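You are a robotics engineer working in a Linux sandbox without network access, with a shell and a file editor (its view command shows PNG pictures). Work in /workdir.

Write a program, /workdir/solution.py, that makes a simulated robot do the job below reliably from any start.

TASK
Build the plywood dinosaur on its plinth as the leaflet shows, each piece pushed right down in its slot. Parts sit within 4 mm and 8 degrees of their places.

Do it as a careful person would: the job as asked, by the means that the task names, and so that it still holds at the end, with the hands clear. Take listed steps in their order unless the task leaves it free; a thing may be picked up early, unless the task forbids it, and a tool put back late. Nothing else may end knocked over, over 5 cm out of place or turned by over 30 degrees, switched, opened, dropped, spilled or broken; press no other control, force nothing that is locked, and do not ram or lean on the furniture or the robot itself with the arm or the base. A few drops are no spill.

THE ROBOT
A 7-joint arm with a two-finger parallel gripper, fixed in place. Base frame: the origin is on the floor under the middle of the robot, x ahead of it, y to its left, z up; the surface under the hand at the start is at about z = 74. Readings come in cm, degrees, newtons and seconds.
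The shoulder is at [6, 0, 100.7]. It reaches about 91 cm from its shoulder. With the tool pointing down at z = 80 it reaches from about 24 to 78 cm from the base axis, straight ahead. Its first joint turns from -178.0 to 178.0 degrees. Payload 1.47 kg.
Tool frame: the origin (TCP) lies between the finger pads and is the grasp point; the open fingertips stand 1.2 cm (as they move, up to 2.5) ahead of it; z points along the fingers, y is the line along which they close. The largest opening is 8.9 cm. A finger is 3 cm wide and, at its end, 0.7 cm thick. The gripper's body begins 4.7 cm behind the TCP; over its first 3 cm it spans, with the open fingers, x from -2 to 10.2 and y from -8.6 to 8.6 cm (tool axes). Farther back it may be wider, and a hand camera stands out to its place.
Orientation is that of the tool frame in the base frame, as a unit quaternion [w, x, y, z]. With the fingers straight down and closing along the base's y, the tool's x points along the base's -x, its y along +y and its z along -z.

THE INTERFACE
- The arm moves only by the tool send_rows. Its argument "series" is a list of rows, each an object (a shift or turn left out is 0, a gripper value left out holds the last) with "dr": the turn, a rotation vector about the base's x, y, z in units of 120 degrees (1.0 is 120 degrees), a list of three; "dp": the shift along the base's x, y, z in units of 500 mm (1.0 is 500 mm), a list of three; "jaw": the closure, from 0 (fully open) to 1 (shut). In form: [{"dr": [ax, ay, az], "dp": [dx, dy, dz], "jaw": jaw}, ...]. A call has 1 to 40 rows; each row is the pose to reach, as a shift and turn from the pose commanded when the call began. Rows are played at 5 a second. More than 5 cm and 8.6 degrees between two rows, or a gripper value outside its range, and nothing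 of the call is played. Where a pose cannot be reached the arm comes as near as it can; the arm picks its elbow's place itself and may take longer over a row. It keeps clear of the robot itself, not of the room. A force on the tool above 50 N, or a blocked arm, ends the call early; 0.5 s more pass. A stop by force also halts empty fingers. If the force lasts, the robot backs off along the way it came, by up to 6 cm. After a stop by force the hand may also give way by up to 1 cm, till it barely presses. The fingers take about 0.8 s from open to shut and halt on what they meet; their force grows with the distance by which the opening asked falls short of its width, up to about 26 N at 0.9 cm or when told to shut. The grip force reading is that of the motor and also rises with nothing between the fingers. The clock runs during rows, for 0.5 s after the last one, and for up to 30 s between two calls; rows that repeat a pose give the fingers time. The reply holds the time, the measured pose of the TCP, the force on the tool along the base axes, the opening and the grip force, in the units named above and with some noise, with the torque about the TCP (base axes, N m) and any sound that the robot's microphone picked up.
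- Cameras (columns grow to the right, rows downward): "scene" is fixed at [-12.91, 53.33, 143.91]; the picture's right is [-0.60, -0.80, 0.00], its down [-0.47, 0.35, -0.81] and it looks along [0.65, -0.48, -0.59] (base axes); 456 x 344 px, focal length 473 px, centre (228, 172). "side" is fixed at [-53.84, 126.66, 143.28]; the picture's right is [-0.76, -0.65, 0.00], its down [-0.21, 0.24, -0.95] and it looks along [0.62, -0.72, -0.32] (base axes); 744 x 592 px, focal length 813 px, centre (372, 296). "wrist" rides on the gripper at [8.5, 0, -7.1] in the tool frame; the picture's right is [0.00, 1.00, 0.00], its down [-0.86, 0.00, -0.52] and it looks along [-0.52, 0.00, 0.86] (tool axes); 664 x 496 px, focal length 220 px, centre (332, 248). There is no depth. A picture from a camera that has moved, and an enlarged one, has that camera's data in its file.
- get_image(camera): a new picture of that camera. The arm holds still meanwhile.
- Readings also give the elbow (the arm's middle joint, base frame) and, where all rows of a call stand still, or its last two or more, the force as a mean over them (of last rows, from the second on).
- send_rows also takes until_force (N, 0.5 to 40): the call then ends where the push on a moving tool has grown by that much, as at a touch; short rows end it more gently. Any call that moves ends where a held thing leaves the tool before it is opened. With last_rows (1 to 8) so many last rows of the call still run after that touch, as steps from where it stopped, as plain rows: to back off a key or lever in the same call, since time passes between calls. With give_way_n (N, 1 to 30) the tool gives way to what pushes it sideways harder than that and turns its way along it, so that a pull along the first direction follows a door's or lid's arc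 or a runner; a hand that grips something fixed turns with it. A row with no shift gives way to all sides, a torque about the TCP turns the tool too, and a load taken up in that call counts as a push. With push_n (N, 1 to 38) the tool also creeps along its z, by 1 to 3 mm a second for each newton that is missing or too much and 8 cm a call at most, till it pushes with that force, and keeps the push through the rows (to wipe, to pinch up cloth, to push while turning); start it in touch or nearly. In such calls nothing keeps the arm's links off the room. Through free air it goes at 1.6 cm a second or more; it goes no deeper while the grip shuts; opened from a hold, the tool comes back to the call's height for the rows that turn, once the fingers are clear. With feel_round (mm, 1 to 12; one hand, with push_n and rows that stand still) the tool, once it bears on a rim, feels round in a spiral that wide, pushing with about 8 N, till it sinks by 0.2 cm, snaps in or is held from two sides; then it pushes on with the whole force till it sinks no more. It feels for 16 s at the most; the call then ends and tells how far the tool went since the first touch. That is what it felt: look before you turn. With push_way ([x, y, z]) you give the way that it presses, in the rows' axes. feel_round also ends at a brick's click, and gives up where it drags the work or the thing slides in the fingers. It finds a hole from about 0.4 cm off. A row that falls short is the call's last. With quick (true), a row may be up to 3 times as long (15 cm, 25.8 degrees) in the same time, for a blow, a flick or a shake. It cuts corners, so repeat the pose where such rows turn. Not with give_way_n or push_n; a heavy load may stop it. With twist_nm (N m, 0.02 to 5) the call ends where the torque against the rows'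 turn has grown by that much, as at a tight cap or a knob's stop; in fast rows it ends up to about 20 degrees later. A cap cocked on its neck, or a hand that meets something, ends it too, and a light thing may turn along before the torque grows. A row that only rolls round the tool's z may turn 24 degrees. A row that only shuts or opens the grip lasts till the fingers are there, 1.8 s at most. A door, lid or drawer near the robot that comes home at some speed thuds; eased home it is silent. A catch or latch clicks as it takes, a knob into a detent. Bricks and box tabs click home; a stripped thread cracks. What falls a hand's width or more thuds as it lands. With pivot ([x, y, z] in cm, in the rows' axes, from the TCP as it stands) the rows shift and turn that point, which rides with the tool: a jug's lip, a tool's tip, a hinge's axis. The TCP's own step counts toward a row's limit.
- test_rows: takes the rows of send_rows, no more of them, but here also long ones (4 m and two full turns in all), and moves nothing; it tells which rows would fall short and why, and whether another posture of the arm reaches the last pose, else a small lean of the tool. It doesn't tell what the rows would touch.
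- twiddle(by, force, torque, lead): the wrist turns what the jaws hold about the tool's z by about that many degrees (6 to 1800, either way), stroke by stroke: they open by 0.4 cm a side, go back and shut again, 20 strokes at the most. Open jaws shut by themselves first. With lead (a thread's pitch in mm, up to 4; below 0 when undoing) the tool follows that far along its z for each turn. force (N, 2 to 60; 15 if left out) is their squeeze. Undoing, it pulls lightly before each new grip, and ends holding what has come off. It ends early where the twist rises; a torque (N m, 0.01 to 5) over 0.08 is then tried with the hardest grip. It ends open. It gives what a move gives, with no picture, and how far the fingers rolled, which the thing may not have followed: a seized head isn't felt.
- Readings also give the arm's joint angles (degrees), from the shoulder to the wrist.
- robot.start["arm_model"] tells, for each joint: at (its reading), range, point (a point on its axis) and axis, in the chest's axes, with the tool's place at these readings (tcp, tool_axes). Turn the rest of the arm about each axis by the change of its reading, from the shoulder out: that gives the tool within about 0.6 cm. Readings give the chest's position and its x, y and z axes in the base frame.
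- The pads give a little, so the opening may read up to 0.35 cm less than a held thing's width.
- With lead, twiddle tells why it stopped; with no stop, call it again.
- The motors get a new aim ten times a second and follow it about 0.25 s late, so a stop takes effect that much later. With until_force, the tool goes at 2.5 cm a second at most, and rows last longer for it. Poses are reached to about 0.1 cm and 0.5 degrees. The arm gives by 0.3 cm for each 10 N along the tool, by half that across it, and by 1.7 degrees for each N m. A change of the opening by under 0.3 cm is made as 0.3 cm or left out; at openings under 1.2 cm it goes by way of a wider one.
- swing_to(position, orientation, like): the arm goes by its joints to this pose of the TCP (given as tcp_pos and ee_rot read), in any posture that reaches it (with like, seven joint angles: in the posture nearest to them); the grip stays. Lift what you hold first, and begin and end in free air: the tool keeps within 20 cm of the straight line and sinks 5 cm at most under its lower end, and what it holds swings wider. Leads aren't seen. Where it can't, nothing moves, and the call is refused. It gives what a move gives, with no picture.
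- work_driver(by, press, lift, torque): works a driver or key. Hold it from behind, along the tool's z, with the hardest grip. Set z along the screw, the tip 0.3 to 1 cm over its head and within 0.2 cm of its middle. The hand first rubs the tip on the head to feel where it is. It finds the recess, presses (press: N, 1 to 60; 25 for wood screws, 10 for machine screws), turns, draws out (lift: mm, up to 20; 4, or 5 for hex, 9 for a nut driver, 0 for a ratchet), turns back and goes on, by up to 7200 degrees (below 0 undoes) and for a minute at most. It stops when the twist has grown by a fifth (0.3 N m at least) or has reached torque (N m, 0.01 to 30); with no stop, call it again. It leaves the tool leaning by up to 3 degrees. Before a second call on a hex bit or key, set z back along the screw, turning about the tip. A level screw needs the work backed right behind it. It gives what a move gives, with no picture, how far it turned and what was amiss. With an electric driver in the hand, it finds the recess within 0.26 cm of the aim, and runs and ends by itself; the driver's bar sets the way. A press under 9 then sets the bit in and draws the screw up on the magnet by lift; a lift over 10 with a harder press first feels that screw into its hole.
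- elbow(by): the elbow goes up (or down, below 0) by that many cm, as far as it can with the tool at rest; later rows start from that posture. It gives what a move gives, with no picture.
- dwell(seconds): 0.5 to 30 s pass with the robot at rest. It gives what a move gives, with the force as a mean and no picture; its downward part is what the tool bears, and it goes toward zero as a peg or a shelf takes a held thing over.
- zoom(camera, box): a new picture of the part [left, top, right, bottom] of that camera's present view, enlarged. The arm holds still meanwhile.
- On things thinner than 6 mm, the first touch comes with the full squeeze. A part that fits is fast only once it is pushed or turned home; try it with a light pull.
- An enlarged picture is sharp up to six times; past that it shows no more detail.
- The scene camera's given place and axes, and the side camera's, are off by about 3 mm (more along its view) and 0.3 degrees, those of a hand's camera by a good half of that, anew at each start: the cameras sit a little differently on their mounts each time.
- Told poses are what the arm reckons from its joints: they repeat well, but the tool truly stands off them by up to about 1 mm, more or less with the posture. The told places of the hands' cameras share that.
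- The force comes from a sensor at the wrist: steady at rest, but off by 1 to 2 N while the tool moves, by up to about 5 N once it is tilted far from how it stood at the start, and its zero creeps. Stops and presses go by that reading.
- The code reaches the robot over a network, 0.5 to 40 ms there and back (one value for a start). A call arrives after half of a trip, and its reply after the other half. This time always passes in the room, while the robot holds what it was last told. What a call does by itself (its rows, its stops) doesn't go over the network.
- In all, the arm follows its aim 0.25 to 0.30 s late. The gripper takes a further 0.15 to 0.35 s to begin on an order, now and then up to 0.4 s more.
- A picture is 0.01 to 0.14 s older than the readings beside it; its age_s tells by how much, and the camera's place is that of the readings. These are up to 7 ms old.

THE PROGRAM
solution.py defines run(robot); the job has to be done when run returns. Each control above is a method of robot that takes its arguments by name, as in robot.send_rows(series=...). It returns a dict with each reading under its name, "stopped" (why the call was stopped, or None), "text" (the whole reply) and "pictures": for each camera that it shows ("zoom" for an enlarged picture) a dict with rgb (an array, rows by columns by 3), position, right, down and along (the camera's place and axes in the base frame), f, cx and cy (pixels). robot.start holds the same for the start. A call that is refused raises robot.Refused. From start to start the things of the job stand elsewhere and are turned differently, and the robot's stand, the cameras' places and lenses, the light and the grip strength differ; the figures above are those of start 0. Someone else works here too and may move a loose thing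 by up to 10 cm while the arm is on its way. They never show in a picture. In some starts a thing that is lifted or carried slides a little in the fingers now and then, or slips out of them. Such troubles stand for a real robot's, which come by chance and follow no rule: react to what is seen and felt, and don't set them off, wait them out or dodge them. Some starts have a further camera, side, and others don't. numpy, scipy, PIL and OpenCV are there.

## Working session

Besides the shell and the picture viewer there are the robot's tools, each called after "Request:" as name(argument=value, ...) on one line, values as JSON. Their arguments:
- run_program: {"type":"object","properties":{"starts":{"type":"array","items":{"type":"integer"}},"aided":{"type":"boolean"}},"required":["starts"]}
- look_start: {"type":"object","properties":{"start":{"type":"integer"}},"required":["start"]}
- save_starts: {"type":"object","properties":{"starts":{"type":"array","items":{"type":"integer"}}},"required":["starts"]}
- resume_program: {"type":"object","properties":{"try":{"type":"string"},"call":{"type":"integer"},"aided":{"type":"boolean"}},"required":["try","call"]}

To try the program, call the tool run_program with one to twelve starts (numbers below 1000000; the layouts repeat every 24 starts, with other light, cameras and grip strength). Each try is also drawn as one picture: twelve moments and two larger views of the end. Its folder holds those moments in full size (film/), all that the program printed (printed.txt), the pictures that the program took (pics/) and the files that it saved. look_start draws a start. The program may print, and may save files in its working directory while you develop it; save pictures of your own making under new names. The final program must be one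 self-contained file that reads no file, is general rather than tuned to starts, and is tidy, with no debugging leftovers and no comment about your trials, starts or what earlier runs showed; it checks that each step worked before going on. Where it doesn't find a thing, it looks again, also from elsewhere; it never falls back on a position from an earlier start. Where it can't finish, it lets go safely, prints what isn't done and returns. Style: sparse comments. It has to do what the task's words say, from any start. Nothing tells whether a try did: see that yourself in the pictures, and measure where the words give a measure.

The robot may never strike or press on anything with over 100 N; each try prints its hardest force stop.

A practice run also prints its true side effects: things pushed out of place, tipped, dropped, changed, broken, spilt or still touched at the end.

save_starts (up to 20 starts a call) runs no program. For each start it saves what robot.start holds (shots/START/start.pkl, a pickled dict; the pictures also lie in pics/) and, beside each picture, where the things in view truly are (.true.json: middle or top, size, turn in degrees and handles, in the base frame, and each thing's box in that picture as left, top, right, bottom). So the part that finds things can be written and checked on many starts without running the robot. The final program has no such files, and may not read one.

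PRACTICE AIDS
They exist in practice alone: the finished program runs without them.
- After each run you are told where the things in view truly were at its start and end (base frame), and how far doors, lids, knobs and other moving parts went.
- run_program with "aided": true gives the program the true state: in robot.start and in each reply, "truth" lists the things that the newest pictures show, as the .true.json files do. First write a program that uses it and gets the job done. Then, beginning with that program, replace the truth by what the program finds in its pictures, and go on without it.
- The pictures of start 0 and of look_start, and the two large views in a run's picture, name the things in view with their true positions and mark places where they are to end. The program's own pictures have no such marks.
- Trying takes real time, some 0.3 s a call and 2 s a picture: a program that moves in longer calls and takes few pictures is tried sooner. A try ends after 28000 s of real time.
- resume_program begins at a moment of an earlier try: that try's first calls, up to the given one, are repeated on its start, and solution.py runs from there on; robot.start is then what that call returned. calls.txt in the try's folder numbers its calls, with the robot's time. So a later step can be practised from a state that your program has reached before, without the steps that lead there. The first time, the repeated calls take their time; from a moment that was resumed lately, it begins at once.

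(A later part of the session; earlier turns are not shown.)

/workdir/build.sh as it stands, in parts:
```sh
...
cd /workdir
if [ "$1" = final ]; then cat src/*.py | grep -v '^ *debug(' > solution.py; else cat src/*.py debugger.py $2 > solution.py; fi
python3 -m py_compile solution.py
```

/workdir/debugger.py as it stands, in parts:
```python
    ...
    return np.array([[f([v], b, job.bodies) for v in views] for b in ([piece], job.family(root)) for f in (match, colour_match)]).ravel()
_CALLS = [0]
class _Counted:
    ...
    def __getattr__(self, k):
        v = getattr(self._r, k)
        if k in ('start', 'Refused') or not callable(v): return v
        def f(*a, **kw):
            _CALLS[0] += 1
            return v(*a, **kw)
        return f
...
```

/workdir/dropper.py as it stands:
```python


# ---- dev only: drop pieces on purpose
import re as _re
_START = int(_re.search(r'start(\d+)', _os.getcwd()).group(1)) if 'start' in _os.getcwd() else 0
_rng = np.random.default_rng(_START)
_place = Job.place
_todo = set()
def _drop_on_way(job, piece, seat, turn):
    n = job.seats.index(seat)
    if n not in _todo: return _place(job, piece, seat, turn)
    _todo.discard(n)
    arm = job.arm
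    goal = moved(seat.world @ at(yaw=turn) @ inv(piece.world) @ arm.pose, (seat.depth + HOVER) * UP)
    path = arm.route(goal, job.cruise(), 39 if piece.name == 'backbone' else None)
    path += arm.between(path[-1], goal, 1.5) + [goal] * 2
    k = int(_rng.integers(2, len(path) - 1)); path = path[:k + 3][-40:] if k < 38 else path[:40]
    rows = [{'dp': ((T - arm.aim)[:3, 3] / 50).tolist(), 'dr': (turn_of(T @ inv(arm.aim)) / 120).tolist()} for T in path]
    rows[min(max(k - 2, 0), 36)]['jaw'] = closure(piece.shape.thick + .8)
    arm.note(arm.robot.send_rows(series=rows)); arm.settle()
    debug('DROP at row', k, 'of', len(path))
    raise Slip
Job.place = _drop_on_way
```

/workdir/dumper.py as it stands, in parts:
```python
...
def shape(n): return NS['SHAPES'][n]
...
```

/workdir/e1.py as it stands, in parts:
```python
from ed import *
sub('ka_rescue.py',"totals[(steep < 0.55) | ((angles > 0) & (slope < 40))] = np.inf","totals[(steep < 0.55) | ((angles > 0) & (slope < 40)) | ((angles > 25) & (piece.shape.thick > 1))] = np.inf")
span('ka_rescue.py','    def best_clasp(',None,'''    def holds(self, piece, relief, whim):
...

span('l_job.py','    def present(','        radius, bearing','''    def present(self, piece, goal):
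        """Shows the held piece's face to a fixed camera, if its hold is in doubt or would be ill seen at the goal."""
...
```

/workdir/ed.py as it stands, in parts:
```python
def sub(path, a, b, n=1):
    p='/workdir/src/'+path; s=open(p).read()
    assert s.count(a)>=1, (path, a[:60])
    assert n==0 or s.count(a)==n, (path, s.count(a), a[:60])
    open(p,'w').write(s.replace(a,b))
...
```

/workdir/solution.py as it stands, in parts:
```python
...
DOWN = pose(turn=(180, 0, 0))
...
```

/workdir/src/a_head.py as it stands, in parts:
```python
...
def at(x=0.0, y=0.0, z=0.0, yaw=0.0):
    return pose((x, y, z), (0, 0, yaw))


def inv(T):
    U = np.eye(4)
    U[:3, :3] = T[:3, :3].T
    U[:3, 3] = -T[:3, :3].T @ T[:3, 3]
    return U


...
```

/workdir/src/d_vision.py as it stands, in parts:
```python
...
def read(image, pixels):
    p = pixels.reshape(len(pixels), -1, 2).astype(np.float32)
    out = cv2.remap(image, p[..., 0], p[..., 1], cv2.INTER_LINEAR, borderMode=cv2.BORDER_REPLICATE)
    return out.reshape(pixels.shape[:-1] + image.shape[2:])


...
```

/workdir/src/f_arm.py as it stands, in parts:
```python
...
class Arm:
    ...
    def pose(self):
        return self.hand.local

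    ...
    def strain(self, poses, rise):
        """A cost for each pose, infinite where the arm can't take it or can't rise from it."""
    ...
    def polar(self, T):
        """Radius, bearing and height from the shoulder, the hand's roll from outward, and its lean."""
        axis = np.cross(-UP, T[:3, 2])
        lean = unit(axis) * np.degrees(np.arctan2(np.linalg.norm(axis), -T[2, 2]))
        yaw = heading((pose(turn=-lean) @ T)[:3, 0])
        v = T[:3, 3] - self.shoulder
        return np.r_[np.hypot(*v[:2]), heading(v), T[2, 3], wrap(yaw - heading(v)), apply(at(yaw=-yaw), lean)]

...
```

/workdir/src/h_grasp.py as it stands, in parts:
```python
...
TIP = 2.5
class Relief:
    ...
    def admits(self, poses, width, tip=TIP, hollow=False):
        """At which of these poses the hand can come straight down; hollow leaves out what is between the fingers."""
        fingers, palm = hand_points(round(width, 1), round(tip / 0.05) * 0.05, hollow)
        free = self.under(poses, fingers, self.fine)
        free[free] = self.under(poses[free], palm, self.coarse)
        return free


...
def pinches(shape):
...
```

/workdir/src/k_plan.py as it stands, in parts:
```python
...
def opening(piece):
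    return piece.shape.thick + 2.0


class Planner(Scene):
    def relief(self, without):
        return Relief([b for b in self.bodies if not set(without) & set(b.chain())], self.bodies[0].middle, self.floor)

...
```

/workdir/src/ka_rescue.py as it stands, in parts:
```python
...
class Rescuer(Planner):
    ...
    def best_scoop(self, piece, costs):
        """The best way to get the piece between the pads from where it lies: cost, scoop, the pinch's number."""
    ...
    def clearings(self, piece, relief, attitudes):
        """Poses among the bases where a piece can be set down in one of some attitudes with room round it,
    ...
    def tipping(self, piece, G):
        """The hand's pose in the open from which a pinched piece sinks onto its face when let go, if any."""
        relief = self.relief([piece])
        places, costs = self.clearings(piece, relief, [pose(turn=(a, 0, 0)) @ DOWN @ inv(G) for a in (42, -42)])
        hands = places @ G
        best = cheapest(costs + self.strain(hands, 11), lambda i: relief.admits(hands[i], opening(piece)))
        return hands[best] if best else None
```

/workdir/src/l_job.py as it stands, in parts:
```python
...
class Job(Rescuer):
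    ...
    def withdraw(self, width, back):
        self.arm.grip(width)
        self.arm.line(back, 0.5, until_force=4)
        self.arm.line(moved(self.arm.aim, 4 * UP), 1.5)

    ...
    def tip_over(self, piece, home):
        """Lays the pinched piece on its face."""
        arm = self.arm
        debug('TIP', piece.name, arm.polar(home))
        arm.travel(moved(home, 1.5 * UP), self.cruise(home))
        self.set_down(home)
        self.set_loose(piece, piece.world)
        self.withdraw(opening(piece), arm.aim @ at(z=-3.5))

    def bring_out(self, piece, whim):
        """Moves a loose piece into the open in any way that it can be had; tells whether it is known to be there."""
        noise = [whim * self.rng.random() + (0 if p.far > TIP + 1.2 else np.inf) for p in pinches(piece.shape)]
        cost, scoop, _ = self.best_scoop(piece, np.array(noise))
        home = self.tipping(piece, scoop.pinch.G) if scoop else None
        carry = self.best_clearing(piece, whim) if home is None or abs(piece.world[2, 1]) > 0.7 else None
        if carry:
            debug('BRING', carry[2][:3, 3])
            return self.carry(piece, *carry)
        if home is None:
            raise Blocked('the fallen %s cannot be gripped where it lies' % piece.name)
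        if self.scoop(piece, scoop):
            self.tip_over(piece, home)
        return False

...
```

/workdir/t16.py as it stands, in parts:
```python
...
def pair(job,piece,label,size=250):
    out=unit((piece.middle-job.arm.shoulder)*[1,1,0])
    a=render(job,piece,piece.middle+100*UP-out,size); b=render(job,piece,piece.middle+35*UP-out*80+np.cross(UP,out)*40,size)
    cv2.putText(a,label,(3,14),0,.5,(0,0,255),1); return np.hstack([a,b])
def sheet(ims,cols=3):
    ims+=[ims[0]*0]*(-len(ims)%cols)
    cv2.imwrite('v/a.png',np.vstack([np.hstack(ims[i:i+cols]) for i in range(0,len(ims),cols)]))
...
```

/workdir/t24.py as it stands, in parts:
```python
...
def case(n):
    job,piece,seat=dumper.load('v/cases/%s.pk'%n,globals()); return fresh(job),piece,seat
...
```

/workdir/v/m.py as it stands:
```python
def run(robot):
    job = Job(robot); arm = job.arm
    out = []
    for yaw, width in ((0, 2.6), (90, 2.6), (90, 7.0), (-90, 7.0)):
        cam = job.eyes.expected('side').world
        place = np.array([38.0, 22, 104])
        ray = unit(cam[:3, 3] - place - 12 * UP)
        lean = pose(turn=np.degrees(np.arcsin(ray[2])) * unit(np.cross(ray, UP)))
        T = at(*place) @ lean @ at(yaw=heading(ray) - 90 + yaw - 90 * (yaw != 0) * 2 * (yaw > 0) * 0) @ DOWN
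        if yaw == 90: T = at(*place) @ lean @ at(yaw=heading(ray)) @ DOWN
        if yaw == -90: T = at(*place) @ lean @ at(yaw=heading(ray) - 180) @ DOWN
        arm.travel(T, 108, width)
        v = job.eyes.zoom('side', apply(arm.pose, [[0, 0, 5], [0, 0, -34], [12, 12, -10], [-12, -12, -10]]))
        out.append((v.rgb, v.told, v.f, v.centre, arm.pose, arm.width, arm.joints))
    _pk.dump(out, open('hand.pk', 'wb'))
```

```bash
cd /workdir; cat > t26.py <<'E'
from t24 import *
ims=[]
for n in sys.argv[1:]:
    job,piece,seat=case(n); ims.append(pair(job,piece,'%s r%.0f'%(n,job.arm.polar(at(*piece.middle)@DOWN)[0])))
sheet(ims)
E
python3 t26.py 033_175_061_2 old31 033_176_063_3 033_177_046_1 033_177_053_2 033_179_071_3 033_193_026_5 old54 old55 033_149_022_1 old42 old60; cat > t27.py <<'E'
from t24 import *
for n in ('033_175_061_2','old31'):
    job,piece,seat=case(n); relief=job.relief([piece])
    c,sc,_=job.best_scoop(piece,np.array([0 if p.far>TIP+1.2 else np.inf for p in pinches(piece.shape)]))
    G=sc.pinch.G
    places, costs = job.clearings(piece, relief, [pose(turn=(a, 0, 0)) @ DOWN @ inv(G) for a in (42, -42)])
    hands=places@G; s=job.strain(hands,11); a=relief.admits(hands,2.6)
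    print(n,len(costs),np.isfinite(costs).sum(),np.isfinite(s).sum(),a.sum(),(a&np.isfinite(s+costs)).sum(),sc.pinch.far,sc.pinch.near, hands[0,2,3]-job.floor, places[::48,:3,3][:10])
E
python3 t27.py
```

```text
033_175_061_2 960 960 512 0 0 4.2565695508690755 0.20000000000000018 5.146482741251148 [[17.03 38.17 77.88]
 [45.03 18.17 76.08]
 [15.03 62.17 78.09]
 [13.03 50.17 76.08]
 [41.03 20.17 76.08]
 [65.03  6.17 77.91]
 [15.03 48.17 76.08]
 [65.03 12.17 77.91]
 [17.03 60.17 78.09]
 [43.03 24.17 76.08]]
old31 960 960 522 0 0 4.2565695508690755 0.20000000000000018 5.350196856721809 [[ 58.11   7.25  78.27]
 [ 60.11   9.25  78.27]
 [ 54.11   9.25  78.27]
 [ 60.11   5.25  78.27]
 [ 54.11  11.25  78.27]
 [ 52.11  11.25  78.27]
 [ 52.11   5.25  78.27]
 [ 54.11  13.25  78.27]
 [ 52.11 -10.75  78.27]
 [ 60.11   1.25  78.27]]
```

View /workdir/v/a.png

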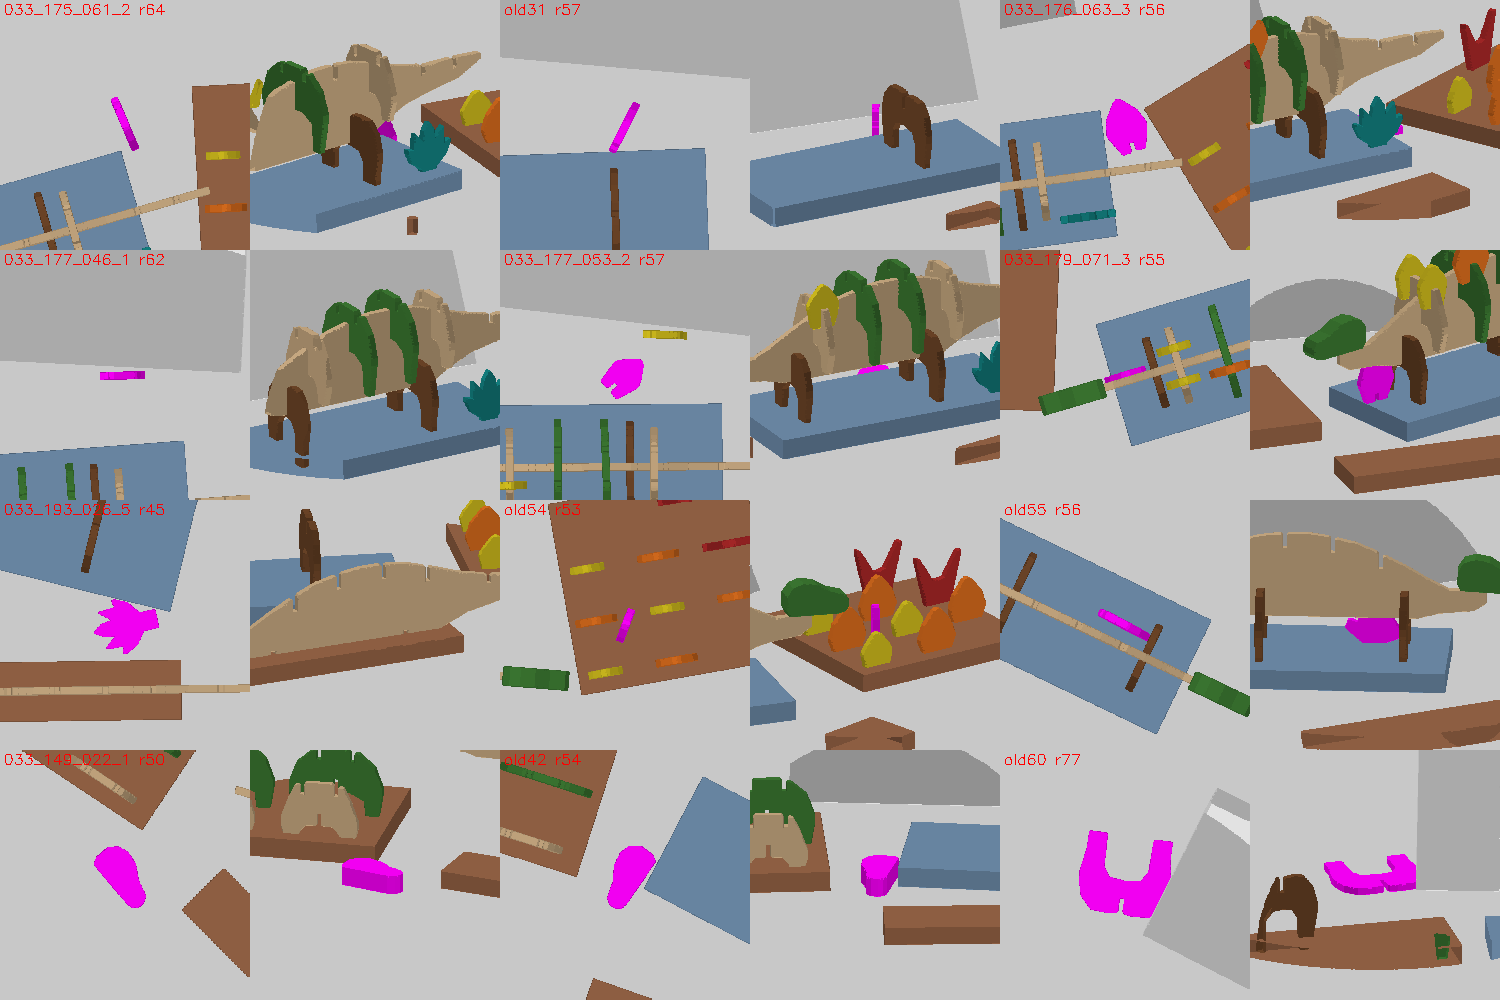

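```bash
cd /workdir; python3 - <<'E'
from ed import *
sub('l_job.py','p.far > TIP + 1.2','p.far > TIP + 1.8')
sub('l_job.py','self.withdraw(opening(piece), arm.aim @ at(z=-3.5))','self.withdraw(piece.shape.thick + 1.2, arm.aim @ at(z=-3.5))')
sub('ka_rescue.py','relief.admits(hands[i], opening(piece))','relief.admits(hands[i], piece.shape.thick + 1.2)')
s=open('debugger.py').read()
s=s.replace("        if k in ('start', 'Refused')","        if k == 'start' and _NOSIDE: return {**v, 'pictures': {c: p for c, p in v['pictures'].items() if c != 'side'}}\n        if k in ('start', 'Refused')").replace("_CALLS = [0]","_CALLS = [0]; _NOSIDE = False")
open('debugger.py','w').write(s)
s=open('dropper.py').read()
open('dropper.py','w').write(s)
E
sed -i 's/TIP+1.2/TIP+1.8/' t24.py; python3 t24.py 033_175_061_2 old31 old16 old52 old59 033_194_030_3; echo "_NOSIDE = True" > v/m.py; sh build.sh dev v/m.py; cat sm.py
```

```text
033_175_061_2 orange plate TIP t1
old31 orange plate TIP t1
old16 tail spikes TIP t1
old52 small rib TIP t1
old59 narrow leg TIP t1
033_194_030_3 head TIP t0
6 0 0
"""sm.py RUN... : anomalies only"""
import sys,re,glob,os,numpy as np
num=lambda s:np.array([float(x) for x in re.findall(r'-?\d*\.\d*(?:e-?\d+)?|-?\d+',s) if re.search(r'\d',x)])
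for pat in sys.argv[1:]:
  for d in sorted(glob.glob('/workdir/runs/%s*'%pat)):
    L=open(d+'/log.txt').read().split('\n'); out=[]; cur=''; n=0; lowp=1; lowg=1
    for l in L:
        t=l[:5]; l=l[6:].strip()
        if l.startswith('====='): n+=1; cur='%d.%s'%(n,l[6:].split()[0][:4]+l.split()[-1][0]); continue
        if l.startswith('fit hold'):
            v=re.findall(r'\[([^\]]*)\]',l); h,r,p,s=[num(x) for x in v[:4]]; k=len(s)//4
            a=[]
            if np.abs(h[:3]).max()>.25 or np.abs(h[3:]).max()>2: a.append('hold%s'%np.round(h[[0,1,2,4]],1).tolist())
            if np.abs(r[:3]).max()>.25 or abs(r[3])>1: a.append('root%s'%np.round(r,1).tolist())
            if np.abs(p[:3]).max()>.2 or (np.abs(p[3:]).max()>2 and 'head' not in cur): a.append('piece%s'%np.round(p,1).tolist())
            if s[:2*k].mean()<.52 or s[2*k:3*k].mean()<.55: a.append('low%s'%s.tolist())
            if a: out.append('%s %s #%s'%(cur,' '.join(a),v[-1]))
        elif l.startswith('wiggled'):
            v=num(l); out.append('%s w%.2f@%.2f F%.1f'%(cur,v[0],v[3],v[6]))
        elif l.startswith('check'):
            m=num(l[l.index('['):])
            if m[0]>.15 or m[1]>3.5: out.append('%s %s'%(cur,l))
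        elif l.startswith('play'):
            if not l.endswith('None') and 'until_force' not in l: out.append(cur+' '+re.sub(' +',' ',l)[:260])
        elif l.startswith('UNW') or l.startswith('ELBOW') or l.startswith('DROP'): pass
        elif l.startswith('SCOOP'): out.append(cur+' SCOOP '+' '.join(l.split('[')[0].split()[-2:])[:8])
        elif l.startswith('CLASP'): out.append(cur+' CLASP %.1f'%num(l)[0])
        elif l.startswith('SLIPPED'): out.append('\n  '+cur+' SLIP')
        elif l.startswith('FOUND'): v=num(l); out.append('FOUND %.2f z%.1f slope%.0f #%d'%(v[0],v[3]-74,np.degrees(np.arccos(min(1,abs(v[6])))),v[7]))
        elif l.startswith('deep') and num(l)[0]<-.15 or l.startswith('short'): out.append(l[:11])
        elif l.startswith('spot'):
            v=num(l)
            if np.abs(v[:3]).max()>.25 or np.abs(v[3:6]).max()>3 or v[6:8].mean()<.55: out.append('spot%s #%d'%(np.round(v[:8],1).tolist(),v[-1]))
        elif re.match('[A-Z]{3}|best shift|slid',l): out.append(cur+' '+re.sub(' +',' ',l)[:150])
        if l: cpu=t
    print('==',os.path.basename(d),'steps',n,'calls',cpu,'real %.0f'%(os.path.getmtime(d+'/log.txt')-min(os.path.getmtime(f) for f in glob.glob(d+'/*.jpg')+[d+'/log.txt'])))
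    print('; '.join(out))
```

Request:
run_program(starts=[220], aided=true)

```text
start 220: the program ran to its end; ended at 780 s after 401 calls; force stops 0; side effects: none; picture: runs/035_start220/film.png
truly, at the start (base frame, cm): dinosaur plinth middle [34.1, 50.2, 75.0], turned 114.0 degrees; narrow leg piece middle [12.2, 79.0, 78.8], turned -43.0 degrees; wide leg piece middle [20.6, 71.1, 78.8], turned -43.0 degrees; backbone piece middle [22.5, 28.9, 79.4], turned -39.0 degrees; head piece middle [4.5, 49.4, 75.7], turned -51.0 degrees; small rib piece middle [3.6, 69.2, 78.3], turned -43.0 degrees; yellow back plate middle [45.8, 26.8, 77.1], turned -51.0 degrees; yellow back plate middle [54.8, 24.4, 77.1], turned -51.0 degrees; large rib piece middle [7.9, 74.1, 79.0], turned -43.0 degrees; orange back plate middle [50.5, 21.0, 77.7], turned -51.0 degrees; orange back plate middle [50.1, 30.3, 77.7], turned -51.0 degrees; large rib piece middle [16.3, 66.2, 79.0], turned -43.0 degrees; orange back plate middle [59.5, 18.5, 77.7], turned -51.0 degrees; orange back plate middle [59.1, 27.8, 77.7], turned -51.0 degrees; small rib piece middle [11.7, 61.6, 78.3], turned -43.0 degrees; yellow back plate middle [55.2, 15.1, 77.1], turned -51.0 degrees
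truly, at the end (base frame, cm): dinosaur plinth middle [34.1, 50.2, 75.0], turned 114.0 degrees; narrow leg piece middle [38.1, 41.0, 78.8], turned -156.0 degrees; wide leg piece middle [32.1, 54.7, 78.8], turned -156.0 degrees; backbone piece middle [33.3, 51.9, 84.3], turned 114.0 degrees; head piece middle [41.7, 32.8, 84.8], turned 114.0 degrees; small rib piece middle [37.1, 43.3, 84.8], turned -156.0 degrees; yellow back plate middle [29.4, 56.3, 89.3], turned 114.0 degrees; yellow back plate middle [35.4, 42.6, 88.2], turned 114.0 degrees; large rib piece middle [33.1, 52.5, 86.2], turned -156.0 degrees; orange back plate middle [33.4, 47.2, 90.5], turned 114.0 degrees; orange back plate middle [31.5, 51.7, 90.9], turned 114.0 degrees; large rib piece middle [35.1, 47.9, 85.8], turned -156.0 degrees; orange back plate middle [36.7, 48.6, 90.5], turned 114.0 degrees; orange back plate middle [34.7, 53.2, 90.9], turned 114.0 degrees; small rib piece middle [31.1, 57.1, 85.9], turned -157.0 degrees; yellow back plate middle [38.8, 44.1, 88.2], turned 114.0 degrees
The dinosaur is built.
```

```bash
cd /workdir; python3 sm.py 035; grep -a presented runs/035_start220/log.txt | cut -c1-200; grep -a "fit hold" runs/035_start220/log.txt | awk -F'[' '{print $5 $6}' | cut -c1-60 | paste - - - | head -30
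```

```text
== 035_start220 steps 20 calls   401 real 1150
2.narrl w0.14@0.74 F-0.1; 4.backb w0.14@1.12 F-0.1; 10.yellp hold[0.0, 0.1, -0.0, -2.8] #047; 17.yellp hold[-0.0, 0.1, -0.1, -2.1] #076
   17   presented [ 0 30  0] [2.97 1.38] [ 0.12 -0.11  0.1   0.13  0.14  0.1 ] [0.82 0.96 0.3  0.87] [004]
   38   presented [ 0 30  0] [2.77 1.67] [ 0.06 -0.1  -0.03  0.33 -0.05  0.17] [0.71 0.9  0.24 0.93] [009]
  106   presented [  0 -30   0] [2.53 1.68] [ 0.04  0.08 -0.07  0.02 -0.21 -0.04] [0.73 0.67 0.83 0.9 ] [022]
  127   presented [ 0 60  0] [2.97 1.47] [-0.06 -0.1   0.03  0.13 -0.04  0.07] [0.69 0.83 0.65 0.8 ] [027]
  148   presented [ 0 60  0] [3.23 1.59] [-0.11 -0.09  0.06  0.21 -0.08  0.15] [0.77 0.92 0.74 0.93] [032]
  169   presented [ 0 60  0] [3.38 1.33] [ 0.01 -0.11  0.11  0.22  0.08  0.25] [0.84 0.88 0.72 0.93] [037]
  190   presented [ 0 60  0] [3.21 1.02] [ 0.05 -0.09 -0.02  0.16 -0.23  0.03] [0.77 0.89 0.62 0.64] [042]
  360   presented [20 30 25] [2.97 1.44] [ 0.06  0.09 -0.    0.23 -0.34  0.1 ] [0.78 0.85 0.64 0.82] [081]
  382   presented [ 0 30 25] [3.01 1.  ] [ 0.03  0.06 -0.03 -0.1  -0.07  0.02] [0.75 0.62 0.34 0.83] [086]
0.63 0.81 0.71 0.84 0.81 0.84 0.63 0.88] 003]	0.84 0.8  0.23 0.84 0.65 0.91 0.85 0.75] 005]	0.79 0.79 0.56 0.84 0.76 0.88 0.83 0.8 ] 006]
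0.77 0.78 0.56 0.81 0.79 0.86 0.69 0.89] 008]	0.82 0.97 0.21 0.82 0.52 0.92 0.77 0.71] 010]	0.83 0.89 0.35 0.83 0.64 0.93 0.72 0.79] 011]
0.78 0.72 0.66 0.88 0.81 0.86 0.81 0.87] 013]	0.77 0.79 0.52 0.8  0.78 0.9  0.81 0.73] 014]	0.78 0.84 0.82 0.85 0.79 0.92 0.86 0.81] 015]
0.73 0.69 0.59 0.82 0.76 0.75 0.5  0.73] 017]	0.74 0.81 0.59 0.86 0.73 0.79 0.82 0.81] 018]	0.75 0.77 0.64 0.86 0.74 0.8  0.8  0.77] 019]
0.75 0.78 0.92 0.94 0.75 0.78 0.92 0.94] 021]	0.65 0.74 0.77 0.87 0.77 0.81 0.37 0.75] 023]	0.81 0.84 0.95 0.89 0.82 0.8  0.95 0.88] 024]
0.79 0.91 0.8  0.91 0.8  0.76 0.84 0.81] 026]	0.82 0.79 0.58 0.65 0.84 0.9  0.82 0.85] 028]	0.81 0.78 0.68 0.49 0.84 0.85 0.76 0.77] 029]
0.83 0.77 0.82 0.92 0.82 0.83 0.64 0.9 ] 031]	0.66 0.84 0.7  0.84 0.83 0.83 0.79 0.77] 033]	0.84 0.81 0.75 0.87 0.85 0.82 0.79 0.77] 034]
0.77 0.81 0.82 0.94 0.84 0.88 0.73 0.92] 036]	0.79 0.84 0.63 0.76 0.84 0.84 0.72 0.72] 038]	0.82 0.82 0.71 0.88 0.84 0.87 0.74 0.74] 039]
0.86 0.91 0.79 0.87 0.93 0.75 0.82 0.85] 041]	0.81 0.83 0.51 0.58 0.83 0.89 0.8  0.84] 043]	0.83 0.77 0.68 0.5  0.82 0.87 0.83 0.77] 044]
0.62 0.79 0.87 0.91 0.8  0.85 0.88 0.91] 046]	0.76 0.71 0.71 0.9  0.78 0.82 0.71 0.79] 047]	0.83 0.69 0.65 0.9  0.79 0.82 0.61 0.79] 048]
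0.48 0.84 0.84 0.88 0.78 0.88 0.72 0.82] 049]	0.66 0.6  0.84 0.86 0.77 0.82 0.87 0.88] 051]	0.87 0.69 0.67 0.91 0.78 0.85 0.73 0.8 ] 052]
0.42 0.76 0.84 0.91 0.74 0.85 0.73 0.83] 053]	0.8  0.76 0.81 0.88 0.83 0.85 0.82 0.88] 055]	0.68 0.88 0.63 0.84 0.78 0.85 0.73 0.83] 056]
0.44 0.84 0.74 0.85 0.79 0.85 0.72 0.83] 057]	0.75 0.74 0.8  0.91 0.88 0.87 0.82 0.89] 059]	0.6  0.87 0.66 0.84 0.75 0.84 0.79 0.8 ] 060]
0.34 0.8  0.79 0.89 0.73 0.84 0.72 0.83] 061]	0.82 0.62 0.74 0.89 0.82 0.86 0.8  0.86] 063]	0.73 0.86 0.68 0.87 0.78 0.82 0.82 0.84] 064]
0.49 0.86 0.76 0.86 0.76 0.85 0.68 0.84] 065]	0.81 0.79 0.78 0.87] 067]	0.68 0.86 0.5  0.88 0.8  0.84 0.77 0.81] 068]
0.41 0.83 0.81 0.91 0.78 0.85 0.75 0.81] 069]	0.62 0.79 0.81 0.9  0.94 0.86 0.8  0.89] 071]	0.79 0.74 0.69 0.85 0.74 0.82 0.65 0.81] 072]
0.52 0.81 0.86 0.88 0.8  0.82 0.76 0.82] 073]	0.69 0.64 0.83 0.94 0.9  0.74 0.85 0.89] 075]	0.79 0.85 0.58 0.86 0.78 0.86 0.72 0.81] 076]
0.81 0.85 0.55 0.87 0.78 0.86 0.72 0.81] 077]	0.66 0.81 0.89 0.92 0.78 0.85 0.73 0.83] 078]	0.81 0.78 0.81 0.85 0.88 0.89 0.77 0.85] 080]
0.86 0.77 0.59 0.82 0.79 0.79 0.79 0.83] 082]	0.83 0.62 0.86 0.81 0.82 0.78 0.81 0.81] 083]	0.81 0.73 0.84 0.85 0.79 0.86 0.71 0.81] 085]
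0.67 0.79 0.34 0.72 0.82 0.93 0.82 0.83] 087]	0.81 0.74 0.85 0.84 0.81 0.89 0.89 0.82] 088]	
```

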